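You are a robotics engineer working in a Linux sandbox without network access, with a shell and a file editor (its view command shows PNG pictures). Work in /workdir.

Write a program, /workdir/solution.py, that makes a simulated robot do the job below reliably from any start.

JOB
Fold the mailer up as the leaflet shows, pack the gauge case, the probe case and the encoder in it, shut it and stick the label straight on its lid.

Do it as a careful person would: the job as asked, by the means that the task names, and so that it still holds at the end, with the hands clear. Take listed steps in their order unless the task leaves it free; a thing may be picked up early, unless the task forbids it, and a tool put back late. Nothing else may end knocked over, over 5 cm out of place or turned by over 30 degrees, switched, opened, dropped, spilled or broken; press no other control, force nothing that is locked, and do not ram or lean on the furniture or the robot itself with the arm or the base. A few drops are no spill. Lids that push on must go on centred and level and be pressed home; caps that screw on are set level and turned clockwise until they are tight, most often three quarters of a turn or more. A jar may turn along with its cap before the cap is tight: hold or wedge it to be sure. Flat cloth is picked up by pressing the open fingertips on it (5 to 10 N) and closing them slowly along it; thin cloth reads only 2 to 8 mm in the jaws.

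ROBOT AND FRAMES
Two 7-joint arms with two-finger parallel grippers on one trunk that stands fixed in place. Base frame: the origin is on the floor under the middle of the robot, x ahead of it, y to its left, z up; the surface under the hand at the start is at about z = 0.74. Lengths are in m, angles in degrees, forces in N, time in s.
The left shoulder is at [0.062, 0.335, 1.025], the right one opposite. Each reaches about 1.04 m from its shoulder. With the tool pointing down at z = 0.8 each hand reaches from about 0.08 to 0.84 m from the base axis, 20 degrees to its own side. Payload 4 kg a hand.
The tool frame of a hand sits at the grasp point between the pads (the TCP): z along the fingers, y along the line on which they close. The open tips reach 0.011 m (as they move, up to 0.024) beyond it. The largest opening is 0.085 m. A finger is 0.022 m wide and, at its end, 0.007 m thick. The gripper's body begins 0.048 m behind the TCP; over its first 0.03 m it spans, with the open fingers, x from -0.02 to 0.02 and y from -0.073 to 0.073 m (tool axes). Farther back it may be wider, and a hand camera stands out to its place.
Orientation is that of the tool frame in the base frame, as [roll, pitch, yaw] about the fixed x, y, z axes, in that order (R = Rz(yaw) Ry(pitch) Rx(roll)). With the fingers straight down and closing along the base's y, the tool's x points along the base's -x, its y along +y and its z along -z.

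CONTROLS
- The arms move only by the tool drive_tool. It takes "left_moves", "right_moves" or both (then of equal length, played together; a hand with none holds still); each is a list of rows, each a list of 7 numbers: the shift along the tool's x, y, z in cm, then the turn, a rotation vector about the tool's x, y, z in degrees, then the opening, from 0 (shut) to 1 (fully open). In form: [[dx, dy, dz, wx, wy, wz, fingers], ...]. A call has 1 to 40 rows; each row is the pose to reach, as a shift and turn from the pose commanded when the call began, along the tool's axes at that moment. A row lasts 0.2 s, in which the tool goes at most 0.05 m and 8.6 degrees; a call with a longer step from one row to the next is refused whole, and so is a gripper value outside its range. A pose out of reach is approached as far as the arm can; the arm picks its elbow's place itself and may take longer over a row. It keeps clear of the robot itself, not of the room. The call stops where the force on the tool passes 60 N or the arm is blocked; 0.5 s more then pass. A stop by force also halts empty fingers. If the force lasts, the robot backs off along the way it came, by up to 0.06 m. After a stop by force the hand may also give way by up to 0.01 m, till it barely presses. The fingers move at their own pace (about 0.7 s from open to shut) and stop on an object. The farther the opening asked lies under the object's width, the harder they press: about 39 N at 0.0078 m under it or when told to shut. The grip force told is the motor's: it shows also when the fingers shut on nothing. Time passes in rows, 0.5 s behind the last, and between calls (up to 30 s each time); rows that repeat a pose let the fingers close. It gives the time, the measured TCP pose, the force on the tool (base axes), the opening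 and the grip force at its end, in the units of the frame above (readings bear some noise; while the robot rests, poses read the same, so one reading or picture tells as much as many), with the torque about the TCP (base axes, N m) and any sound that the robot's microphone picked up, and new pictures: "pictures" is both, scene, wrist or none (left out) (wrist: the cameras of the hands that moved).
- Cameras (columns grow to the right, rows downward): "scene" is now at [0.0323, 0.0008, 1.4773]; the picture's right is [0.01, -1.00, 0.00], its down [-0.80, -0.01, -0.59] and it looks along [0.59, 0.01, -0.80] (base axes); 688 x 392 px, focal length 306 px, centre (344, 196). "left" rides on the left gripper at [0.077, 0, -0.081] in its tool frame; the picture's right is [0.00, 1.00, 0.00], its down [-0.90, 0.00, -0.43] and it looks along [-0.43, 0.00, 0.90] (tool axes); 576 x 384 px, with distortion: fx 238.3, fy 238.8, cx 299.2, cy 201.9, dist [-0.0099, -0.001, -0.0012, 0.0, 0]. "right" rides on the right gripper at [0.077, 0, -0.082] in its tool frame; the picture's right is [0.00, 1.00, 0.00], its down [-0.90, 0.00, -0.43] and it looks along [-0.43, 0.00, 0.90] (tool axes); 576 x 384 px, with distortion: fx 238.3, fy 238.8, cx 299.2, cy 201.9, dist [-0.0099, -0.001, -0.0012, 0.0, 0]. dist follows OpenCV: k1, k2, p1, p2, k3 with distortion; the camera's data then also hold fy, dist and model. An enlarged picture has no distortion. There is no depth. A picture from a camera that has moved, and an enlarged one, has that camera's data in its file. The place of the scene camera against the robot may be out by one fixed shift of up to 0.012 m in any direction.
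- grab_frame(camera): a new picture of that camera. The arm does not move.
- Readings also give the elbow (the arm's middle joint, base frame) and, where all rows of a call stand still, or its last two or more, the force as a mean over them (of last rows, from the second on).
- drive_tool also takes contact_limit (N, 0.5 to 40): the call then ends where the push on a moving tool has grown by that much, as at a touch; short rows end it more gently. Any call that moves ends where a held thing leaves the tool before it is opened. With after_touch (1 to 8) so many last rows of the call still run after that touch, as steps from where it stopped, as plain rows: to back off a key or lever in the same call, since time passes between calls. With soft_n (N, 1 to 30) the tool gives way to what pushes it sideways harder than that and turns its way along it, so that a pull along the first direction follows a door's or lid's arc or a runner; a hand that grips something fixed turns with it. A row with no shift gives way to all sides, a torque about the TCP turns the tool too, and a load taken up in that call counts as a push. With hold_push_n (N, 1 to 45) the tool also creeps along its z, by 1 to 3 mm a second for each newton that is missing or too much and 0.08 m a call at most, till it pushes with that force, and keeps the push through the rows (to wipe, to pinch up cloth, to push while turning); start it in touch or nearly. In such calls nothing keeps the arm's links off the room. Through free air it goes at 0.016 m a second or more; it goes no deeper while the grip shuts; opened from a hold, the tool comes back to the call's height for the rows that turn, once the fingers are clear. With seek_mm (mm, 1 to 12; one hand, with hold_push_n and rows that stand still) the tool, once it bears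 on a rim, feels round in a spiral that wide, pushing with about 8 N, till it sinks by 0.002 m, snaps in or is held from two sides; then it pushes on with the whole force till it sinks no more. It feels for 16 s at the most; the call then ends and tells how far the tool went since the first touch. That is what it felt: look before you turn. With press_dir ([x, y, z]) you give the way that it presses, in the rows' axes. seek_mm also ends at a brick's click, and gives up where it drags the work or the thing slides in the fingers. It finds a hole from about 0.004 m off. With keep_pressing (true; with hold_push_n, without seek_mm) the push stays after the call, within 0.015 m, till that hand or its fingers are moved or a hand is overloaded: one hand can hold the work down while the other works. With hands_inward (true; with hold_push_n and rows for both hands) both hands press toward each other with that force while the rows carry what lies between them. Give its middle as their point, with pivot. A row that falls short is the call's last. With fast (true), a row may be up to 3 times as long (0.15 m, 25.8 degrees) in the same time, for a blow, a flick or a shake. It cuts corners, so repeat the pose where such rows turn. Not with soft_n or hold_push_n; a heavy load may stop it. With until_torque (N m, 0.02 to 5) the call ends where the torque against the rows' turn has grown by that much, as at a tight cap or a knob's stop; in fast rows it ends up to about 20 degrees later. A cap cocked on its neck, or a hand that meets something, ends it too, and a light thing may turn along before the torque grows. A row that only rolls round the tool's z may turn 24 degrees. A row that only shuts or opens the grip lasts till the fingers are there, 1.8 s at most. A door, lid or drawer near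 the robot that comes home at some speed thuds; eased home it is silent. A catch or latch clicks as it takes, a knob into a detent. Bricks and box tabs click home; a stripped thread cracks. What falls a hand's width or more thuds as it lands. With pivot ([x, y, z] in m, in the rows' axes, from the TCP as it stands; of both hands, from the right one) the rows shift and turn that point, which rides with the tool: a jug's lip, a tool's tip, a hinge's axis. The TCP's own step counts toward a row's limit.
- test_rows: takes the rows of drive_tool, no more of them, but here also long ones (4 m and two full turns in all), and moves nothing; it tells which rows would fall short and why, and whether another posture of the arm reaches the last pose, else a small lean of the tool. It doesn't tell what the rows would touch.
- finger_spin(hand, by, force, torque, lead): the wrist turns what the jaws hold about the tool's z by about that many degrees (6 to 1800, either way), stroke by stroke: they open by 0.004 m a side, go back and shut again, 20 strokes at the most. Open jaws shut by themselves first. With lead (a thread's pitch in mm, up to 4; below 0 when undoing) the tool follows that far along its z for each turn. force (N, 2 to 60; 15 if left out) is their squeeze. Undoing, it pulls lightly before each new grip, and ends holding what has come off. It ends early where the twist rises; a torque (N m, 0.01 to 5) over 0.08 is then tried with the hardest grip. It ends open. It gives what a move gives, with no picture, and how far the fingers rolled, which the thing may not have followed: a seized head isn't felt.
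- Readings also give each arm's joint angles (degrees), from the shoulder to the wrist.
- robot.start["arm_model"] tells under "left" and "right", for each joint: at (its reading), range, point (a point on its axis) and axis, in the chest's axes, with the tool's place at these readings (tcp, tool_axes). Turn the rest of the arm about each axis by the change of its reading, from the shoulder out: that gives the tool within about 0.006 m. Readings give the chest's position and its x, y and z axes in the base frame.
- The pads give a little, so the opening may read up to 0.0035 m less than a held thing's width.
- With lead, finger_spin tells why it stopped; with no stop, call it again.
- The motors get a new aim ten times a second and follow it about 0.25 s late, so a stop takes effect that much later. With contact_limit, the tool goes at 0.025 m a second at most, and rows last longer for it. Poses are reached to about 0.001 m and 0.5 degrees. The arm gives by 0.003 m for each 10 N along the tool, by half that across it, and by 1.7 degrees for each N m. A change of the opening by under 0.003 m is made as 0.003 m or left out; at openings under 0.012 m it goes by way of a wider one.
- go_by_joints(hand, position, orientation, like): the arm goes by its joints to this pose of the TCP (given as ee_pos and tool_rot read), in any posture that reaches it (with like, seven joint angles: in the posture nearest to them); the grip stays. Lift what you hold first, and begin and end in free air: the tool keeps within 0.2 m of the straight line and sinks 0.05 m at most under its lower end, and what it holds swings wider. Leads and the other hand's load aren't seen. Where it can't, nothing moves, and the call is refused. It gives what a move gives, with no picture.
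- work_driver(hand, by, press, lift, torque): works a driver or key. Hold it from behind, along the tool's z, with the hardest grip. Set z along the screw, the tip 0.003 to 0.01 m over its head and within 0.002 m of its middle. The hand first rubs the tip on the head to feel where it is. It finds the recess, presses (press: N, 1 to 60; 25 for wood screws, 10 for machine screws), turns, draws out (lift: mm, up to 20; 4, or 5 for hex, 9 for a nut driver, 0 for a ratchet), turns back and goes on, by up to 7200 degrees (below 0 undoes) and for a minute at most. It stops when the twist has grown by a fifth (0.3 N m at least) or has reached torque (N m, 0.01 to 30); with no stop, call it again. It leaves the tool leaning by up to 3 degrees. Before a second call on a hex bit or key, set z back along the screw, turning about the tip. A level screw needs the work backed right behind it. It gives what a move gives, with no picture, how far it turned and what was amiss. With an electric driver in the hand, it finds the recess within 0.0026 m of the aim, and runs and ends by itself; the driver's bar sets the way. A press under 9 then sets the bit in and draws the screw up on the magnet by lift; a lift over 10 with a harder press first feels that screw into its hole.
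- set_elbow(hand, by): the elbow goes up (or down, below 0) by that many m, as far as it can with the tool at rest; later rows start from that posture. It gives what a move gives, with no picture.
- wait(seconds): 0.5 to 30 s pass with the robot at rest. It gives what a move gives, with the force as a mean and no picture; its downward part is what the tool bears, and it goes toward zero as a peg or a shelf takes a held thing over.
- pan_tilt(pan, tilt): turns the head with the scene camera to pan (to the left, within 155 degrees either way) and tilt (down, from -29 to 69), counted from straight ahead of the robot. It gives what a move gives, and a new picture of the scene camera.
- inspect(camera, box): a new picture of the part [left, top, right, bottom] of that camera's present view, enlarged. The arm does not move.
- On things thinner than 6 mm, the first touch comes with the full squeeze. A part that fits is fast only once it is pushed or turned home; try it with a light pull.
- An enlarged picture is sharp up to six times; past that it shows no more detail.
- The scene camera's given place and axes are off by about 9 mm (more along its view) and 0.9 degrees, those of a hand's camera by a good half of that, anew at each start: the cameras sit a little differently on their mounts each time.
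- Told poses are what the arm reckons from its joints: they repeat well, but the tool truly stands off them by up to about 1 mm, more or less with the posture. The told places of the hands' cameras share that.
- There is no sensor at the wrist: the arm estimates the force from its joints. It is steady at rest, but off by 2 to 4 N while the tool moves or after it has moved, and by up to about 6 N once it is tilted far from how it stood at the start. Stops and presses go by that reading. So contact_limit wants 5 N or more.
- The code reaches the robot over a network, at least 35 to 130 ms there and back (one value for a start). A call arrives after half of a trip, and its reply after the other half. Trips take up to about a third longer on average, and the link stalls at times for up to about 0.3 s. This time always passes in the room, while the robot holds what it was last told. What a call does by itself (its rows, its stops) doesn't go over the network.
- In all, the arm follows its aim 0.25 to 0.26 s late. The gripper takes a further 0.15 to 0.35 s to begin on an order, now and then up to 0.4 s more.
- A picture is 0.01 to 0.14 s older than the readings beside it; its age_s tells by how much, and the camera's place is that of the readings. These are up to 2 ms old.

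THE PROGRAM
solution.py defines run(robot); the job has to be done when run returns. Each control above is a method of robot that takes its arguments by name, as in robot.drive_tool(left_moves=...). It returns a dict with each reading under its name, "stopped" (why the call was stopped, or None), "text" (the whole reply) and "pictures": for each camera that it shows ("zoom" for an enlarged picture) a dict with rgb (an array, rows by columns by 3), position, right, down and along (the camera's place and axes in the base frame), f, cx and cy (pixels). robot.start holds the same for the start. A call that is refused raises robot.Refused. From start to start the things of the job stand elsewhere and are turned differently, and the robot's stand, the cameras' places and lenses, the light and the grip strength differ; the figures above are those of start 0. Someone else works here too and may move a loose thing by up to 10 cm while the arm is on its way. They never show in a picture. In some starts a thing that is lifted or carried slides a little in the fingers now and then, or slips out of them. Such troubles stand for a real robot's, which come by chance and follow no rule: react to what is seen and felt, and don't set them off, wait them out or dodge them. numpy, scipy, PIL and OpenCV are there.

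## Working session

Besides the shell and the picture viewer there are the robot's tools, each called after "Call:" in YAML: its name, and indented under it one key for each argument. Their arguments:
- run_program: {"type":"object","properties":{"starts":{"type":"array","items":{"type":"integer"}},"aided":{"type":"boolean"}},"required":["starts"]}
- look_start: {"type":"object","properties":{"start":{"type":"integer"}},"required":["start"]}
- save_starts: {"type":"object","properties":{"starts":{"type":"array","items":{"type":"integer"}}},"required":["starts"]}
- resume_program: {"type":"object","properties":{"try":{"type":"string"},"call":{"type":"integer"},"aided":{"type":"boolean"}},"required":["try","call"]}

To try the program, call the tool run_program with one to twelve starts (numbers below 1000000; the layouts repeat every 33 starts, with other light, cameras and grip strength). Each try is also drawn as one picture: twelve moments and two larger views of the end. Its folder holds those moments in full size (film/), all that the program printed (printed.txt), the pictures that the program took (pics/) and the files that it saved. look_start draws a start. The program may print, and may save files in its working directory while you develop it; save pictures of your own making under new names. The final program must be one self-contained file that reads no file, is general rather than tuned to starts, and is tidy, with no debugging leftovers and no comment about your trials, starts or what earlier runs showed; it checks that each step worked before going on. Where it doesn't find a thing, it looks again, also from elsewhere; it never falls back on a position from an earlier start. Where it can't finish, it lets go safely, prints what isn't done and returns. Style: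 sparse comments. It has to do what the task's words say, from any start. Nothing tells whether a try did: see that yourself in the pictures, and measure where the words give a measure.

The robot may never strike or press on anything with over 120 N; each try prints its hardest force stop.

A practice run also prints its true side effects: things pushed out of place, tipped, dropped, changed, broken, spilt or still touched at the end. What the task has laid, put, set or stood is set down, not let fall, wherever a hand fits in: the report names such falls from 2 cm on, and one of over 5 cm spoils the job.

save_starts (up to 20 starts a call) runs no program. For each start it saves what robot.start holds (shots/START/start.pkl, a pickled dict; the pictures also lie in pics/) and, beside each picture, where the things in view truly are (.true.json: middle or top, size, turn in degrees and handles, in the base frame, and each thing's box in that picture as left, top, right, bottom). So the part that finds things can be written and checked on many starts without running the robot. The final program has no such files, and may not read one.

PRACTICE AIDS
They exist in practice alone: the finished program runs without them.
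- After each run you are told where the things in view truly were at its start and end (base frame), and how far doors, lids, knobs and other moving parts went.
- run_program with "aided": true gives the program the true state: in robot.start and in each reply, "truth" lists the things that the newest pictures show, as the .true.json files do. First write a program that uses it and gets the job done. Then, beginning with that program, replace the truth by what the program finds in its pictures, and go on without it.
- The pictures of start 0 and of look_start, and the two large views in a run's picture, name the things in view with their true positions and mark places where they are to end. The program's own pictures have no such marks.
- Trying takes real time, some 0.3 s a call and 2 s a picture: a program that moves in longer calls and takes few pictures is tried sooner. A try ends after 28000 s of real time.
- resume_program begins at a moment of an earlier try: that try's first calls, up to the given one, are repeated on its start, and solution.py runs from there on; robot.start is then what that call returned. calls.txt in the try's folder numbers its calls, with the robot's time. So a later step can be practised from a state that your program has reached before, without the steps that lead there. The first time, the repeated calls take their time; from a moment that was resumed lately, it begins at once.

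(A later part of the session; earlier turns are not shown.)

```bash
cd /workdir; cat src/c_model.py src/dev.py src/d_fold.py
```

```text
class Panel:
    """A flap of the mailer: a point on its crease, and unit vectors outward, along the crease and to its inner face."""

    def __init__(self, origin, out, side, normal):
        self.origin, self.out, self.side, self.normal = origin, out, side, normal

    def at(self, out, side=0.0, normal=0.0):
        return self.origin + out * self.out + side * self.side + normal * self.normal

    def next(self, length, fold):
        return Panel(self.at(length), self.out * cos(fold) + self.normal * sin(fold), self.side,
                     self.normal * cos(fold) - self.out * sin(fold))

    def beside(self, width, fold):
        return Panel(self.origin, self.side, self.out, self.normal).next(width, fold)

    def behind(self, out, side, axes):
        """Where the shut fingertips are when they touch the outer face there."""
        return self.at(out, side, -1.5 - np.abs(self.normal @ axes[:, :2]) @ [11, 7.5])


def wall(end, fold, side=1):
    """The front (-1) or back (1) wall."""
    return Panel(1.5 * Z, end * Y, side * X, Z).next(66.4, fold)


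def ear(end, side, wall_fold, fold):
    return wall(end, wall_fold, side).beside(104.9, fold)


def lid(fold, side=1, wall_fold=90):
    return wall(1, wall_fold, side).next(75, fold)


def side_wall(side, fold):
    return Panel(1.5 * Z, side * X, Y, Z).next(108.4, fold)


class Box:
    """Where the mailer's bottom lies."""

    def __init__(self, x, y, yaw):
        self.origin, self.yaw, self.axes = np.array([x, y, TABLE]), yaw, turn(Z, yaw)

    def point(self, local):
        return self.origin + np.asarray(local) @ self.axes.T / 1000

    def local(self, point):
        return 1000 * (np.asarray(point) - self.origin) @ self.axes

    def tip(self, local, axes, gap=0.0):
        """The tool pose that has the point between the fingertips there."""
        return self.point(local - tip_reach(gap) * axes[:, 2]), self.axes @ axes, gap / 85


def TRACE(rig, hand, what, pose=None):
    print('   >', hand[0], what, '' if pose is None else np.round(1000*(rig.measured(hand)[0]-pose[0])).tolist())
def truth(r): return {t['name']:t for t in r.get('truth',[])}
def project0(pic,P):
    d=np.asarray(P,float)-pic['position']; z=d@pic['along']
    return np.stack([pic['cx']+pic['f']*(d@pic['right'])/z, pic['cy']+pic['f']*(d@pic['down'])/z],-1)
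def box_from_truth(r, old=None):
    T=truth(r)
    if 'mailer' not in T: return old
    m=T['mailer']; a=m['yaw']
    P={'mailer front wall':(0,-66.4),'mailer back wall':(0,66.4),'mailer left outer wall':(-108.4,0),'mailer right outer wall':(108.4,0)}
    for n,s in (('left',-1),('right',1)):
        o=T.get(f'mailer {n} outer wall')
        if o and abs(o['now'])<3: P[f'mailer {n} wall top']=(s*183.4,0); P[f'mailer {n} inner wall']=(s*190.1,0)
    P={k:v for k,v in P.items() if k in T}
    A=np.array(list(P.values())+[(0,0)])/1000; Q=np.array([T[k]['pivot'][:2] for k in P]+[m['centre'][:2]])
    fit=least_squares(lambda v:np.r_[(A@turn(Z,v[2])[:2,:2].T+v[:2]-Q).ravel(),(v[2]-a)*.001],[*m['centre'][:2],a]).x
    return Box(*fit)
def look(rig,tag='',cam='scene'):
    r=rig.robot.grab_frame(camera=cam); T=truth(r); m=T.get('mailer',{})
    A={n[7:]:t['now'] for n,t in T.items() if 'now' in t}
    F=' '.join(h[0].upper()+str(np.round(rig.force(h)).astype(int).tolist()).replace(' ','') for h in HAND.values() if np.linalg.norm(rig.force(h))>3.5)
    print(' ',tag,f"t{rig.state['time']:.0f}",F,m.get('centre',[0,0])[:2],m.get('yaw'),m.get('tilt') or '',' '.join(f"{''.join(w[0] for w in k.split()) if k!='lid' else k}={v:.0f}" for k,v in sorted(A.items()) if abs(v)>1.5 and not ((k.endswith('ear') and 83<v<92.5) or ('wall' in k and 87.5<v<92.5)))); return r
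def qs(rig): print('   q',*[f"{h[0]}{np.round(rig.state[h+'_joint angles']).astype(int).tolist()} ey{rig.state[h+'_elbow'][1]:.2f}" for h in HAND.values()])
SHOTS=[]
def zoom(rig,B,tag='',size=260,c=(0,30,70)):
    r=look(rig,tag); pic=r['pictures']['scene']; u,v=project0(pic,B.point(c)); w=size*pic['f']/900
    z=rig.robot.inspect(camera='scene',box=[int(u-w),int(v-w*.57),int(u+w),int(v+w*.57)])['pictures']['zoom']['rgb'].copy()
    cv2.putText(z,str(tag),(5,22),0,0.7,(255,0,0),2); SHOTS.append(z)
    n=len(SHOTS); im=np.zeros((392*((n+2)//3),688*3,3),np.uint8)
    for i,t in enumerate(SHOTS): im[392*(i//3):392*(i//3)+t.shape[0],688*(i%3):688*(i%3)+t.shape[1]]=t[:392,:688]
    cv2.imwrite('shots.png',cv2.resize(im,None,fx=.7,fy=.7,interpolation=cv2.INTER_AREA)[...,::-1]); return r
def tipnow(rig,B,h): p,R=rig.measured(h); return B.local(p+R[:,2]*tip_reach(rig.gap(h))/1000).round(1).tolist()


def resume(robot,box=None,pressed=(),shut=('left','right')):
    rig=Rig(robot); f=Folder(rig,box_from_truth(look(rig,'resume'),box))
    for h in shut: rig.aimed[h]=shifted(rig.aimed[h],grip=0.)
    for h in pressed: f.pressed[h]=0.016*(0.27*unit((rig.chain[h].shoulder-rig.aimed[h][0])*[1,1,0])-Z)*0
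    return rig,f




def peek(rig,B,cam,c,size,tag=''):
    pic=rig.robot.grab_frame(camera=cam)['pictures'][cam]; P=B.point(c); u,v=project0(pic,P); w=size/1000*pic['f']/((P-pic['position'])@pic['along'])
    H,W=pic['rgb'].shape[:2]; h=w*H/W; u=np.clip(u,w,W-w); v=np.clip(v,h,H-h)
    z=rig.robot.inspect(camera=cam,box=[int(u-w),int(v-h),int(u+w),int(v+h)])['pictures']['zoom']['rgb'].copy()
    cv2.putText(z,str(tag),(5,22),0,0.7,(255,0,0),2); SHOTS.append(z)
    n=len(SHOTS); im=np.zeros((392*((n+2)//3),688*min(n,3),3),np.uint8)
    for i,t in enumerate(SHOTS): im[392*(i//3):392*(i//3)+t.shape[0],688*(i%3):688*(i%3)+t.shape[1]]=t[:392,:688]
    cv2.imwrite('shots.png',cv2.resize(im,None,fx=.7,fy=.7,interpolation=cv2.INTER_AREA)[...,::-1])
def lab(rig,tag,B=None):
    r=rig.robot.grab_frame(camera='scene'); t=truth(r).get('label')
    print(' ',tag,'g',round(rig.gap('right'),1),np.round(rig.force('right')@B.axes).astype(int).tolist(),np.round(tipnow(rig,B,'right')).astype(int).tolist(),t and (B.local(t['centre']).round().astype(int).tolist(),round(t['yaw']-B.yaw),t['tilt'],t['foot_top_z']))
import pickle
DATA=[]
def framed(rig,cam,pts,tag,save_full=False):
    r=rig.robot.grab_frame(camera=cam); pic=r['pictures'][cam]; H,W=pic['rgb'].shape[:2]
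    uv=project0(pic,pts); lo=np.clip(uv.min(0),0,[W,H]); hi=np.clip(uv.max(0),0,[W,H])
    z=rig.robot.inspect(camera=cam,box=[int(lo[0]),int(lo[1]),int(hi[0]),int(hi[1])])
    st={k:v for k,v in rig.state.items() if k not in('pictures','text','truth','arm_model')}
    d=dict(tag=tag,cam=cam,zoom=z['pictures']['zoom'],full=pic,truth=truth(r),state=st)
    pickle.dump(d,open(f'd{len(DATA):03d}.pkl','wb')); DATA.append(tag); return r
class Folder:
    """The strokes that fold the mailer. One hand holds its bottom down while the other works."""

    def __init__(self, rig, box):
        self.rig, self.box = rig, box
        self.pressed = {}

    def relocate(self):
        self.box = box_from_truth(look(self.rig, 'loc'), self.box)

    def hold(self, hand, x, y, axes, newtons=28, height=0.93):
        rig = self.rig
        touch = 3 + np.abs(axes[2, :2]) @ [11, 4]
        path = [self.box.tip((x, y, touch) - back * axes[:, 2], axes) for back in (100, 4, 0)]
        rig.approach(hand, path, height)
        rig.go(hand, *path[1:])
        self.pressed[hand] = rig.press(hand, newtons)
        self.relocate()

    def release(self, hand, back=0.10):
        rig = self.rig
        touching = shifted(rig.aimed[hand], -self.pressed.pop(hand))
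        rig.go(hand, touching, shifted(touching, 0.004 * Z), step=0.01)
        rig.go(hand, shifted(touching, -back * touching[1][:, 2]))

    def pry_front_wall(self):
        rig, axes = self.rig, lean(0, 0, -Y)
        rig.approach('right', [self.box.tip((25, -165, 60), axes), self.box.tip((25, -60, 60), axes)])
        self.hold('left', 25, 100, lean(-22, 15, -X))
        box = self.box
        rig.go('right', box.tip((25, -160, 8), axes), box.tip((25, -160, -1), axes), step=0.02)
        arc = [wall(-1, a).at(68, 25) - (0, 11, 2.5 + 0.4 * max(0, a - 35)) for a in (0, 5, 10, 20, 30, 40, 50, 60)]
        arc += [wall(-1, a).behind(55, 25, axes) for a in (80, 90)]
        rig.go('right', box.tip(arc[0], axes), step=0.006)
        rig.go('right', *(box.tip(p, axes) for p in arc[1:]), step=0.008)
        look(rig, 'pried')
        rig.go('right', box.tip((25, -150, 50), axes), box.tip((25, -150, 95), axes))
        self.relocate()

    def crack_back_crease(self):
        """With the back wall held down, swing the bottom up by the front wall."""
        rig, box = self.rig, self.box

        def pinch(swing, slope, gap=0.0, out=50, aside=0):
            hinge = np.array([25, 66.4 - 132.8 * cos(swing), 1.5 + 132.8 * sin(swing)])
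            along, across = np.array([0, -cos(slope), sin(slope)]), np.array([0, sin(slope), cos(slope)])
            return box.tip(hinge + out * along + aside * across, aim(-along, -X), gap)

        take = [pinch(0, 65, 70, 110, -12), pinch(0, 65, 70, 48, -12), pinch(0, 65, 30, 48, 0), pinch(0, 65)]
        up = [pinch(swing, 65 + swing / 2) for swing in range(10, 81, 10)]
        rig.approach('right', take + up, 0.88)
        rig.go('right', *take[1:], dwell=2, step=0.02); look(rig, f"pinched {rig.gap('right')}"); qs(rig)
        rig.go('right', *up, step=0.015); zoom(rig, box, 'swung')
        rig.go('right', *up[-2:2:-1], step=0.015)
        self.release('left', 0.05)
        rig.go('left', rig.chain['left'].within_reach(shifted(rig.aimed['left'], np.array([0, 0.20, 0.12]))))
        rig.go('right', *up[2::-1], pinch(0, 55), step=0.015)
        rig.go('right', pinch(0, 55, 50), pinch(0, 55, 50), pinch(0, 55, 50, 110))
        self.relocate()

    def fold_back_wall(self):
        """Carry the lid up by its wing, slide down its back and press the wall over."""
        rig = self.rig
        self.hold('right', 35, -34, lean(15, -18, -Y))
        box, axes = self.box, lean(-50, 0, Y)

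        def carry(wall_fold, lid_fold=0, aside=0):
            panel = lid(lid_fold, 1, wall_fold)
            return box.tip(panel.at(104, -160 - aside, -12) + 22 * axes[:, 2], axes)

        def behind(panel, out, side, x, y):
            return box.tip(panel.behind(out, side, lean(x, y, Y)), lean(x, y, Y))

        up = [shifted(carry(14, 0, 60), 0.04 * Z), carry(14, 0, 40), carry(14), *(carry(a) for a in range(20, 101, 10))]
        down = [behind(wall(1, 102), *key) for key in ((160, -125, -42, 8), (130, -90, -32, 12), (95, -60, -22, 15), (60, -35, -12, 16))]
        over = [behind(wall(1, a), 58, -35, -12, 20) for a in (115, 130, 145, 160)]
        out = [behind(lid(-25, 1, 112), 30, -60, -22, 15), behind(lid(-22, 1, 106), 70, -100, -35, 10),
               carry(98, -22), carry(80, -30), carry(80, -30, 60)]
        rig.approach('left', up + down + over + out)
        rig.go('left', *up[1:], step=0.02)
        rig.go('left', *down, *over, step=0.015)
        rig.press('left', 40); look(rig, 'pressed')
        rig.go('left', *over[::-1], *out, step=0.015)
        self.release('right', 0.09); self.relocate()

    def fold_front_wall(self):
        rig = self.rig
        self.hold('right', 45, 30, lean(20, -5, -Y), height=0.87)
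        box, axes = self.box, lean(0, -15, -Y)

        def under(fold, away=0):
            return box.tip(wall(-1, fold).at(75, -30, -1.5) + axes @ (11 + away, 0, 20), axes)

        def behind(fold):
            tool = lean(np.interp(fold, [75, 120], [0, -20]), np.interp(fold, [75, 120], [-15, 0]), -Y)
            return box.tip(wall(-1, fold).behind(np.interp(fold, [75, 120], [55, 62]), -30, tool), tool)

        up = [shifted(under(30, 20), 0.06 * Z), under(30, 20), *(under(a) for a in range(30, 71, 10))]
        over = [behind(a) for a in range(85, 161, 15)]
        rig.approach('left', up + over)
        rig.go('left', *up[1:], *over, step=0.015); look(rig, 'over')
        rig.press('left', 22); look(rig, 'pressed')
        rig.go('left', *over[::-1], box.tip((-30, -105, 60), axes), box.tip((-30, -115, 110), axes), step=0.02)
        self.relocate()

    def fold_ear(self, end, side):
        """Sweep an ear round until it lies against the inside of its wall."""
        rig, box, hand = self.rig, self.box, HAND[side]

        def behind(fold, flex=0):
            x, y = (15, 0) if end < 0 else (np.interp(fold, [15, 80], [50, 15]), np.interp(fold, [0, 60], [0, -10]))
            tool = lean(side * x, y, -Y)
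            return box.tip(ear(end, side, 85 - flex, fold).behind(48, np.interp(fold, [0, 90], [30, 13]), tool), tool)

        if end < 0:
            entry = [shifted(behind(-58), 0.085 * Z), behind(-58), behind(-40)]
        else:
            entry = [box.tip((side * x, 128, z), lean(side * 50, 0, -Y)) for x, z in ((205, 90), (185, 40), (140, 32))]
        sweep = [behind(fold, np.interp(fold, [90, 170], [0, 4])) for fold in range(-25, 171, 15)]
        back = [behind(fold) for fold in range(150, 69, -20)]
        rig.approach(hand, entry + sweep + back, 0.87)
        rig.go(hand, *entry[1:], step=0.02)
        rig.go(hand, *sweep, step=0.015, dwell=1); look(rig, 'swept')
        rig.go(hand, *back, shifted(back[-1], box.axes @ (0.03 * side, 0, 0.095)))
        self.relocate()

    def nudge_walls(self, side):
        """A crease stops short of its rest on the side it comes from, so let both walls come from inside."""
        rig, box, hand = self.rig, self.box, HAND[side]
        axes = lean(side * 15, 0, -Y)
        front = [box.tip(p, axes) for p in ((side * 60, -105, 110), (side * 60, -105, 55), wall(-1, 99, side).behind(56, 60, axes))]
        rig.approach(hand, front, 0.87)
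        rig.go(hand, *front[1:], *front[1::-1], step=0.02)
        axes = lean(side * 45, -5, -Y)

        def behind(wall_fold, lid_fold, aside=0):
            return box.tip(lid(lid_fold, side, wall_fold).at(152, 97 + aside, -12) + 22 * axes[:, 2], axes)

        back = [behind(60, -32, 90), behind(60, -32), behind(75, -30), behind(90, -25), behind(90, -5), behind(90, 14)]
        rig.approach(hand, back, 0.90)
        rig.go(hand, *back[1:], step=0.02); look(rig,'lid pushed')
        rig.go(hand, behind(90, 0), behind(82, -8), behind(82, -8, 110), step=0.012)
        self.relocate()

    def pry_side(self, side):
        """Lift the edge of a side flap off the table by friction, so far that it stays up."""
        rig, box, hand = self.rig, self.box, HAND[side]
        axes = lean(0, 0, side * X)
        entry = [(272, 60), (272, 8), (271, -1)]
        arc = [(190 + 65 * cos(a), 65 * sin(a) - 1 - 0.3 * max(0, a - 35)) for a in (0, 5, 10, 20, 30, 40, 50, 60)]
        path = [box.tip((side * (x + 11), 0, z), axes) for x, z in (*entry, *arc, (205, 52), (265, 45), (275, 90))]
        rig.approach(hand, path, 0.87)
        rig.go(hand, *path[1:3], step=0.02)
        rig.go(hand, path[3], step=0.006)
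        rig.go(hand, *path[4:-2], step=0.008); look(rig, 'pried')
        rig.go(hand, *path[-2:])
        self.relocate()

    def roll_side(self, side):
        """Raise a side flap, roll it over the ears between the jaws and press its tabs home with the palm."""
        rig, box, hand = self.rig, self.box, HAND[side]

        def leading(x, z, gap=0.0, tilt=42):
            """The pose with the inner fingertip at this X and Z."""
            middle = side * (x + gap / 2 * cos(tilt)), 0, z - gap / 2 * sin(tilt)
            return box.tip(middle, lean(side * tilt, 0, -Y), gap)

        def astride(tilt, depth, slack=0.0):
            """The pose with the fingertips on both legs of the fold, this far below its ridge."""
            middle = side * (105 - depth * sin(tilt)), 0, 78 - depth * cos(tilt)
            return box.tip(middle, lean(side * tilt, 0, -Y), 9.5 + slack + 2 * depth * sin(tilt) / cos(tilt))

        up = [leading(*key) for key in ((280, 90), (275, 11), (240, 13), (215, 22), (203, 32), (192, 51), (178, 68),
                                        (160, 81, 20), (140, 90, 40), (122, 94, 40), (106, 94.5, 40), (92, 88, 40), (84, 78, 38))]
        over = [astride(*key) for key in ((36, 22), (29, 28), (22, 37), (15, 49), (10, 61), (6, 61), (3, 59), (0, 57, 4.5), (0, 66, 4.5))]
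        rig.approach(hand, up + over, 0.87)
        rig.go(hand, up[1])
        self.stroke(hand, *up[2:]); look(rig, 'up')
        self.stroke(hand, *over, dwell=1); look(rig, 'over')
        rig.grip(hand, 10.5 / 85)
        clicks = rig.clicks
        for _ in range(12):
            if rig.clicks > clicks or rig.force(hand)[2] > 45:
                break
            rig.go(hand, shifted(rig.aimed[hand], 0.004 * rig.downward(hand)), step=0.002)
        look(rig, f'latch {tipnow(rig,box,hand)}')
        rig.resync(hand)
        rig.grip(hand, 0.25)
        rig.go(hand, shifted(rig.aimed[hand], 0.12 * Z))
        self.relocate()

    def bend_wing(self, side):
        """Take a wing by its top edge and turn it forward."""
        rig, box, hand = self.rig, self.box, HAND[side]

        def pinch(fold, gap=0.0, height=82):
            wing = lid(0, side, 89).beside(97, fold)
            slope = wing.side + 0.2 * wing.out
            return box.tip(wing.at(42, 82) + (height - 82) * slope, aim(-slope, wing.out), gap)

        take = [pinch(0, 60, 135), pinch(0, 60), pinch(0)]
        bend = [pinch(fold) for fold in range(15, 106, 15)]
        out = [pinch(80), pinch(58), pinch(58, 40), pinch(58, 40, 135)]
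        rig.approach(hand, take + bend + out, 0.98)
        rig.go(hand, *take[1:], dwell=5); look(rig, f"pinched {rig.gap(hand)}")
        rig.go(hand, *bend); look(rig, f'bent {rig.gap(hand)}')
        rig.go(hand, *out[:3], dwell=3)
        rig.go(hand, out[3])
        self.relocate()

    def crease_wing(self, side):
        """Pinch a wing flat on the lid, so that it springs back square."""
        rig, box, hand = self.rig, self.box, HAND[side]
        axes, crease = lean(side * 50, 0, side * X), lid(0, side, 89).beside(97, 0)

        def jaws(out, lead, trail=-10.0, height=62):
            """The pose with the pads this far in front of the lid."""
            return box.tip(crease.at(out, height, (lead + trail) / 2), axes, lead - trail)

        entry = [jaws(110, 34, height=135), jaws(70, 34, height=70)]
        sweep = [jaws(40, 34), jaws(24, 42), jaws(6, 44), jaws(-10, 40), jaws(-22, 30), jaws(-27, 14, -5), jaws(-27, 2, 2)]
        out = [jaws(-26, 26, -6), jaws(0, 40, -6, 75), jaws(70, 40, -6, 125)]
        rig.approach(hand, entry + sweep + out, 0.96)
        rig.go(hand, entry[1])
        self.stroke(hand, *sweep[:-1])
        rig.go(hand, sweep[-1], dwell=5); look(rig, f'pinch {rig.gap(hand):.1f}')
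        rig.go(hand, *out, step=0.015)
        self.relocate()

    def bend_tuck(self):
        """Take the tuck flap by its edge and bend it forward."""
        rig, box = self.rig, self.box

        def pinch(lid_fold, fold, gap=0.0, back=0):
            flap = lid(lid_fold, 1, 89).next(129.8, fold)
            slope = unit(flap.out + 0.8 * X)
            return box.tip(flap.at(38, 30) + back * slope, aim(-slope, X), gap)

        take = [pinch(0, 0, 70, 70), pinch(0, 0, 70), pinch(0, 0)]
        bend = [pinch(-fold / 6, fold) for fold in range(10, 101, 10)]
        out = [pinch(-10, 75), pinch(-3, 55), pinch(-3, 55, 50), pinch(-3, 55, 50, 70)]
        rig.approach('right', take + bend + out, 1.05)
        rig.go('right', *take[1:], dwell=5); look(rig, f"pinched {rig.gap('right')}")
        rig.go('right', *bend, step=0.015); look(rig, 'bent')
        rig.go('right', *out[:3], step=0.015, dwell=3)
        rig.go('right', out[3])
        self.relocate()

    def jaws(self, front, back):
        """The pose with the fingertips at these two points, one before the other."""
        across = unit(back - front)
        return self.box.tip((front + back) / 2, aim(np.cross(across, X), X), np.linalg.norm(back - front))

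    def on_tuck(self, lid_fold, fold, out, gap):
        front = lid(lid_fold, 1, 89).next(129.8, fold).at(out, 0, -1.5)
        return self.jaws(front, front + gap * Y)

    def crease_tuck(self, most=145):
        rig = self.rig
        curl = [self.on_tuck(*key) for key in ((-2, 50, 48, 75), (8, 63, 48, 75), (12, 80, 48, 72), (10, 100, 47, 58),
                                               (6, 120, 45, 44), (2, most, 42, 3 + 42 * sin(most)))]
        entry = shifted(curl[0], 0.025 * Z)
        out = [self.on_tuck(0, 120, 45, 55), self.on_tuck(0, 90, 45, 60), shifted(self.on_tuck(0, 90, 45, 60), 0.04 * Z)]
        rig.approach('right', [entry, *curl, *out], 1.02)
        self.stroke('right', *curl); look(rig, 'curled')
        rig.go('right', *out, step=0.015)
        self.relocate()

    def shut_lid(self):
        """Curl the tuck flap between the jaws, steer it in behind the front wall and press the lid down."""
        rig, box = self.rig, self.box

        def astride(lid_fold, fold, out):
            top = lid(lid_fold, 1, 89)
            return self.jaws(top.next(129.8, fold).at(out, 0, -1.5), top.at(129.8 - out, 0, -1.5))

        def on_lid(lid_fold, gap, slope, deeper=0):
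            back = lid(lid_fold, 1, 89).at(88, 0, deeper - 1.5)
            return self.jaws(back - gap * np.array([0, cos(slope), sin(slope)]), back)

        curl = [shifted(self.on_tuck(0, 80, 46, 70), 0.03 * Z), *(self.on_tuck(*key) for key in (
            (0, 80, 46, 70), (2, 98, 46, 56), (4, 112, 45, 45), (10, 122, 44, 40)))]
        carry = [astride(a, 122, 42) for a in (28, 38, 48, 58, 66)]
        press = [on_lid(68, 62, 25), on_lid(74, 72, 15), on_lid(82, 75, 8), on_lid(90, 75, 0), on_lid(90, 75, 0, 5), on_lid(90, 75, 0, 10)]
        rig.approach('right', curl + carry + press, 1.02)
        self.stroke('right', *curl[1:], *carry, *press); look(rig, 'pressed')
        rig.go('right', press[-3], shifted(press[-3], 0.02 * Z), step=0.005); look(rig, 'off')
        rig.go('right', shifted(press[-3], 0.15 * Z)); zoom(rig, box, 'free', 200, (0, 0, 80))

    def stroke(self, hand, *path, limit=32, **options):
        if self.rig.go(hand, *path, step=0.01, contact_limit=limit, **options):
            raise Failed('a fold met more resistance than it should')
```

```bash
cd /workdir; cat src/e_label.py src/f_pack.py src/t1.py dry.py; cat shots/0/pics/000_scene.true.json | head -c 3000
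```

```text
class Labeller:
    """Peels the label off its feeder by the front right corner and sticks it on the lid."""

    THIRD = 100 / 3
    ON_FEEDER = np.array([0.0, 0.0, 75.0])
    ON_LID = np.array([20.0, 0.0, 76.0])

    def __init__(self, rig):
        self.rig = rig
        self.skew, self.camera = 0, 1

    def pinch(self, frame, middle, bend, roll=0, gap=0.0, back=0, clear=0):
        """The pose that holds the corner bent up, its fold line placed as for a label with this middle."""
        along = np.array([-sin(self.skew), cos(self.skew), 0])
        tip = np.array([5.5 + 11 * cos(self.skew), -10.5 - 11 * sin(self.skew), gap / 2 - clear]) - back * along
        R = turn(Y, -roll) @ turn(X, -bend)
        return frame.tip(middle + (X - Y) * self.THIRD / 2 + R @ tip, R @ aim(along, self.camera * np.cross(along, Z)), gap)

    def peeling(self, label, bend):
        def scoop(risen, **options):
            lag = np.array([0, cos(bend) - cos(risen), sin(risen) - sin(bend)]) * self.THIRD
            return self.pinch(label, self.ON_FEEDER + lag, bend, gap=40, **options)

        entry = [scoop(0, back=60, clear=7), scoop(0, clear=7)]
        take = [*(scoop(risen) for risen in np.linspace(0, bend, 6)),
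                *(self.pinch(label, self.ON_FEEDER, bend, gap=gap) for gap in (32, 24, 16, 8, 0))]
        peel = [self.pinch(label, self.ON_FEEDER + (0, y, z), bend, roll) for y, z, roll in
                ((0, 1, 10), (0, 3, 20), (1, 12, 20), (5, 30, 15), (5, 60, 5), (0, 110, 0))]
        return entry, take, peel

    def sink(self, box, slope, above=0, **options):
        """The pose in which the label slopes down to the lid, with its far edge where it is to stay."""
        return self.pinch(box, self.ON_LID + 2 * self.THIRD * np.array([0, 1 - cos(slope), sin(slope)]) + above * Z, 45, **options)

    def choose_grip(self, label, box):
        chain, options = self.rig.chain['right'], []
        for bend, self.skew in ((45, 0), (58, 0), (45, 30), (58, 30), (70, 0), (70, 30)):
            for self.camera in (1, -1):
                entry, take, peel = self.peeling(label, bend)
                cost = chain.best([*entry, take[-1], peel[1], peel[-1]])[0] + chain.best([self.sink(box, 45, 30), self.sink(box, 0)])[0]
                options.append((cost, self.skew, self.camera, bend))
            if min(options)[0] < 1.5:
                break
        _, self.skew, self.camera, bend = min(options)
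        return bend

    def take(self, label, box):
        rig = self.rig
        entry, take, peel = self.peeling(label, self.choose_grip(label, box))
        rig.approach('right', entry + take + peel, 0.92)
        rig.go('right', entry[1], step=0.015); lab(rig, 'in', label)
        rig.go('right', *take[:6], step=0.005); lab(rig, 'scooped', label)
        rig.go('right', *take[6:], dwell=4); lab(rig, 'shut', label)
        for p in peel: rig.go('right', p, step=0.008, swing=4); lab(rig, 'peel', label)

    def stick(self, box):
        rig = self.rig
        lay = [self.sink(box, 45, 30), self.sink(box, 45, 5), *(self.sink(box, slope) for slope in (45, 36, 27, 18, 9, 1))]
        rig.approach('right', lay, 1.0); lab(rig, 'above', box); zoom(rig, box, 'above', 130, (20, 0, 100))
        rig.go('right', *lay[1:], step=0.006); lab(rig, 'laid', box)
        axes = lean(-22, 0, -X)
        spots = [self.ON_LID + (self.THIRD * x + 10, self.THIRD * y, 4) for x, y in
                 ((0, 1), (-1, 1), (-1, 0), (-1, -1), (0, 0), (1, 1), (1, 0), (0, -1), (1, -1))]
        rig.approach('left', [box.tip(spots[0] + 40 * Z, axes), box.tip(spots[3], axes), box.tip(spots[5], axes)], 0.92)
        for number, spot in enumerate(spots):
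            rig.go('left', box.tip(spot + 12 * Z, axes), box.tip(spot, axes), step=0.015)
            rig.press('left', 10, 0.014); print('   ', np.round(rig.force('left')), tipnow(rig, box, 'left'))
            if number == 4:
                zoom(rig, box, 'held', 130, (20, 0, 80))
                rig.go('right', *(self.sink(box, 1, gap=gap) for gap in (6, 12, 18)), dwell=3); lab(rig, 'open', box)
                rig.go('right', self.sink(box, 1, gap=18, back=35), step=0.005); lab(rig, 'out', box)
                rig.go('right', shifted(self.sink(box, 1, gap=18, back=60), box.axes @ (0.15, 0, 0.06)))
                zoom(rig, box, 'free', 130, (20, 0, 80))
            rig.go('left', box.tip(spot + 12 * Z, axes), step=0.008)
        rig.go('left', box.tip(spots[-1] + (-220, 0, 120), axes)); lab(rig, 'done', box); zoom(rig, box, 'done', 130, (20, 0, 80))


class Thing:
    """One of the three things to pack: its size, and its place and tilt in the mailer."""

    HEIGHT = 17.0

    def __init__(self, name, length, width, slot, tilt):
        self.name, self.length, self.width, self.slot, self.tilt = name, length, width, slot, tilt


THINGS = (Thing('gauge case', 90, 50, -58, 20), Thing('probe case', 100, 36, 66, -20), Thing('encoder', 60, 40, 7, 0))


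class Packer:
    """Moves the things with the left hand."""

    LEAN = 15

    def __init__(self, rig):
        self.rig = rig

    def holding(self, frame, gap, at=(0, 0, 0), turned=np.eye(3)):
        """The pose that holds a thing which lies along the frame's Y, with the middle of its underside here."""
        return frame.tip(at + turned @ (0, 0, 7), turned @ lean(0, -self.LEAN, -Y), gap)

    def grasps(self, thing, frame):
        above = self.holding(frame, thing.width + 28, (0, -15, 70))
        return above, self.holding(frame, thing.width + 28), self.holding(frame, thing.width - 8)

    def take(self, thing, place):
        rig, chain = self.rig, self.rig.chain['left']
        frames = [Box(*place.origin[:2], place.yaw + turned) for turned in (-90, 90)]
        frame = min(frames, key=lambda frame: chain.best(self.grasps(thing, frame))[0] + abs(wrap(frame.yaw + 90)) / 200)
        above, around, shut = self.grasps(thing, frame)
        rig.approach('left', [above, around], 1.03)
        t=truth(rig.robot.grab_frame(camera='left')).get(thing.name) or truth(rig.robot.grab_frame(camera='scene'))[thing.name]
        if np.linalg.norm(t['centre'][:2]-place.origin[:2])>.004: print('   moved'); return self.take(thing,Box(*t['centre'][:2],t['yaw']))
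        rig.go('left', around, step=0.015)
        rig.go('left', shut, dwell=4); print('   gap', rig.gap('left'), rig.state['left_grip_force'])
        rig.go('left', shifted(shut, 0.02 * Z), step=0.01)
        rig.go('left', rig.chain['left'].within_reach(shifted(shut, 0.12 * Z))); print('   gap', rig.gap('left'), rig.force('left'))

    def stow(self, thing, box):
        rig, tight = self.rig, thing.width - 8
        rests = 3.5 + thing.width / 2 * abs(sin(thing.tilt))

        def at(x, y, z, pitch=0, tilt=0, gap=tight):
            pose = self.holding(box, thing.width, (x, y, z), turn(Y, tilt) @ turn(X, pitch))
            return shifted(pose, grip=gap / 85)

        way = [(0, -80, 115, 12), (0, -8, 98, 12), (0, 0, 72, 12), (thing.slot * 0.3, 3, 45, 6, thing.tilt * 0.6),
               (thing.slot * 0.9, 4, rests + 14, 0, thing.tilt), (thing.slot, 4, rests, 0, thing.tilt)]
        loose = thing.width + 7
        rig.approach('left', [at(*key) for key in way], 1.03)
        for key in way[1:]:
            s=rig.go('left', at(*key), step=0.012, contact_limit=12); print('   ', np.round(key[:3]), bool(s), np.round(rig.force('left')), tipnow(rig,box,'left'))
        rig.grip('left', loose / 85, 3)
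        rig.go('left', at(thing.slot * 0.9, 2, rests + 18, 0, thing.tilt, loose), step=0.008)
        rig.go('left', *(at(*key, *(0,) * (5 - len(key)), loose) for key in way[3::-1]), step=0.02)

def run(robot):
    rig=Rig(robot); T=truth(robot.start); B=box_from_truth(robot.start)
    rig.call('pan_tilt',pan=0,tilt=50)
    clear={h:[(np.array([.45,-.36*s,1.15]),lean(0,0,-X),1.)] for s,h in HAND.items()}
    print(rig.move(clear,step=.045)); qs(rig)
    pts=B.point([(x,y,0) for x,y in ((-290,-90),(290,-90),(-190,-165),(190,-165),(-180,270),(180,270),(-120,360),(120,360))])
    r=framed(rig,'scene',pts,'blank'); T=truth(r)
    framed(rig,'scene',[(x,y,.75) for x in (.35,.92) for y in (.02,.62)],'items')
    L=np.array(T['label']['centre']); framed(rig,'scene',[L+(x,y,z) for x in (-.1,.1) for y in (-.1,.1) for z in (0,-.07)],'label')
    c=B.point((0,70,0))
    for s,h in HAND.items():
        for cam,off in ((-X,(-.06,-.05*s)),(-s*Y,(0,-.06*s))):
            p=rig.chain[h].within_reach((np.array([c[0]+off[0],c[1]+off[1],1.02]),lean(0,0,cam),1.))
            rig.travel(h,p); qs(rig); framed(rig,h,pts,'wrist')
        rig.travel(h,*clear[h])
"""Dry run: fake robot with ideal tracking, to check reach/strain without the simulator."""
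import sys,pickle,numpy as np,importlib.util
from scipy.spatial.transform import Rotation
spec=importlib.util.spec_from_file_location('s','/workdir/solution.py'); S=importlib.util.module_from_spec(spec); spec.loader.exec_module(S)
class Fake:
    class Refused(Exception): pass
    def __init__(s,n=9):
        s.start=pickle.load(open(f'/workdir/shots/{n}/start.pkl','rb')); s.st=dict(s.start); s.ch={h:S.Chain(s.start,h) for h in('left','right')}; s.t=0; s.worst=0
        s.q={h:np.radians([s.start[h+'_joint angles']]) for h in s.ch}
        s.p={h:(np.array(s.start[h+'_ee_pos']),Rotation.from_euler('xyz',s.start[h+'_tool_rot'],degrees=True).as_matrix()) for h in s.ch}
    def rep(s):
        for h in s.ch:
            s.st[h+'_ee_pos']=s.p[h][0].tolist(); s.st[h+'_tool_rot']=Rotation.from_matrix(s.p[h][1]).as_euler('xyz',degrees=True).tolist(); s.st[h+'_joint angles']=np.degrees(s.q[h][0]).tolist()
        s.st.update(time=s.t,stopped=None,text=''); return dict(s.st)
    def drive_tool(s,**k):
        n=0
        for h in s.ch:
            rows=k.get(h+'_moves')
            if not rows: continue
            p0,R0=s.p[h]; n=len(rows)
            for r in rows:
                s.p[h]=(p0+R0@np.array(r[:3])/100,R0@Rotation.from_rotvec(r[3:6],degrees=True).as_matrix())
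                s.q[h],miss,el=s.ch[h].solve(s.q[h],s.p[h],3); c=s.ch[h].strain(s.q[h],el)[0]
                if c>4 or miss[0]>.003: print(f'      ! {h} strain {c:.1f} miss {miss[0]:.3f}',np.round(s.p[h][0],3),np.round(np.degrees(s.q[h][0])))
            s.st[h+'_finger_gap']=rows[-1][6]*.085
        s.t+=n*.2+.6; return s.rep()
    def go_by_joints(s,hand,position,orientation,like):
        s.q[hand]=np.radians([like]); s.p[hand]=(np.array(position),Rotation.from_euler('xyz',orientation,degrees=True).as_matrix()); s.t+=10; return s.rep()
def setup(x=.531,y=.016,yaw=-89,n=9):
    S.look=lambda *a,**k:{}; S.zoom=lambda *a,**k:{}; S.qs=lambda *a:None; S.Folder.relocate=lambda s:None
    S.Rig.press=lambda s,h,n,deepest=0:np.zeros(3)
    r=Fake(n); rig=S.Rig(r); return r,rig,S.Folder(rig,S.Box(x,y,yaw))
{"time_s": 0.0, "things": [{"name": "mailer", "centre": [0.544, 0.034, 0.741], "size": [0.216, 0.133, 0.003], "yaw": -117.0, "tilt": 0, "foot_top_z": [0.74, 0.743], "box": [290, 179, 377, 242]}, {"name": "gauge case", "centre": [0.463, 0.451, 0.748], "size": [0.09, 0.05, 0.017], "yaw": -179.0, "tilt": 0, "foot_top_z": [0.74, 0.757], "box": [165, 212, 195, 243]}, {"name": "mailer inside", "top": [0.548, 0.032, 0.743], "size": [0.172, 0.106], "yaw": -117.0}, {"name": "probe case", "centre": [0.443, 0.255, 0.748], "size": [0.1, 0.036, 0.017], "yaw": 62.0, "tilt": 0, "foot_top_z": [0.74, 0.757], "box": [231, 222, 269, 250]}, {"name": "encoder", "centre": [0.748, 0.432, 0.748], "size": [0.06, 0.04, 0.017], "yaw": 147.0, "tilt": 0, "foot_top_z": [0.74, 0.757], "box": [206, 145, 227, 161]}, {"name": "label", "centre": [0.566, -0.411, 0.815], "size": [0.1, 0.1, 0.0], "yaw": -100.0, "tilt": 0, "foot_top_z": [0.814, 0.816], "box": [476, 174, 517, 208]}, {"name": "mailer right back ear",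 "centre": [0.575, -0.133, 0.741], "handles": [[0.56, -0.153, 0.741]], "moves": "turns", "axis": [-0.89, 0.45, 0.0], "pivot": [0.59, -0.107, 0.741], "now": 0.0, "shut_open": [90.0, 0.0], "box": [377, 188, 403, 213]}, {"name": "mailer right wall top", "centre": [0.46, -0.133, 0.741], "moves": "turns", "axis": [-0.89, 0.45, 0.0], "pivot": [0.462, -0.13, 0.741], "now": 0.0, "shut_open": [90.0, 0.0], "box": [383, 217, 403, 254]}, {"name": "mailer right outer wall", "centre": [0.478, -0.096, 0.741], "moves": "turns", "axis": [-0.89, 0.45, 0.0], "pivot": [0.495, -0.063, 0.741], "now": -0.0, "shut_open": [90.0, 0.0], "box": [357, 206, 402, 255]}, {"name": "mailer right inner wall", "centre": [0.442, -0.169, 0.741], "handles": [[0.429, -0.195, 0.741]], "moves": "turns", "axis": [-0.89, 0.45, 0.0], "pivot": [0.459, -0.136, 0.741], "now": 0.0, "shut_open": [90.0, 0.0], "box": [386, 218, 427, 266]}, {"name": "mailer right lid wing", "centre": [0.672, -0.171, 0.741], "handles": [[0.671, -0.204, 0.741]], "moves": "turns", "axis": [-0.89, 0.45, 0.0], "pivot": [0.683, -0.145, 0.741], "now": 0.0, "shut_open": [90.0, 0.0], "box": [385, 161, 416, 188]}, {"name": "mailer right front ear", "centre": [0.392, -0.04, 0.741], "handles": [[0.384, -0.064, 0.741]], "moves": "turns", "axis": [-0.89, 0.45, 0.0], "pivot": [0.404, -0.012, 0.741], "now": -0.0, "shut_open": [90.0, 0.0], "box": [343, 242, 376, 269]}, {"name": "mailer back wall", "centre": [0.637, -0.013, 0.741], "moves": "turns", "axis": [-0.45, -0.89, 0.0], "pivot": [0.604, 0.004, 0.741], "now": -0.0, "shut_open": [90.0, 0.0], "box": [315, 164, 386, 206]}, {"name": "mailer left inner wall", "centre": [0.647, 0.237, 0.741], "handles": [[0.66, 0.263, 0.741]], "moves": "turns", "axis": [0.89, -0.45, 0.0], "pivot": [0.63, 0.204, 0.741], "now":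 0.0, "shut_open": [90.0, 0.0], "box": [249, 162, 291, 198]}, {"name": "mailer left front ear", "centre": [0.514, 0.201, 0.741], "handles": [[0.528, 0.221, 0.741]], "moves": "turns", "axis": [0.89, -0.45, 
```

```bash
cd /workdir; python3 - <<'E'
import pickle,json,numpy as np,cv2,glob
ims=[]
for n in range(20):
    s=pickle.load(open(f'shots/{n}/start.pkl','rb')); pic=s['pictures']['scene']
    T={t['name']:t for t in json.load(open(f'shots/{n}/pics/000_scene.true.json'))['things']}
    if n==0: print([k for k in T if not k.startswith('mailer')])
    xs=np.arange(1.15,0.2,-.004); ys=np.arange(.7,-.7,-.004)
    P=np.stack(np.broadcast_arrays(xs[:,None],ys[None],.74),-1); d=P-pic['position']; z=d@pic['along']
    u=pic['cx']+pic['f']*(d@pic['right'])/z; v=pic['cy']+pic['f']*(d@pic['down'])/z
    im=cv2.remap(pic['rgb'],u.astype('f4'),v.astype('f4'),cv2.INTER_LINEAR).copy()
    for x in (.4,.6,.8,1.): cv2.line(im,(0,int((1.15-x)/.004)),(8,int((1.15-x)/.004)),(255,0,0),2); cv2.line(im,(170,int((1.15-x)/.004)),(180,int((1.15-x)/.004)),(255,0,0),1)
    cv2.putText(im,str(n),(12,20),0,.7,(255,0,0),2); ims.append(im)
M=np.vstack([np.hstack(ims[i*5:i*5+5]) for i in range(4)]); cv2.imwrite('pics/layouts.png',M[...,::-1]); print(M.shape)
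E
```

```text
['gauge case', 'probe case', 'encoder', 'label']
(952, 1750, 3)
```

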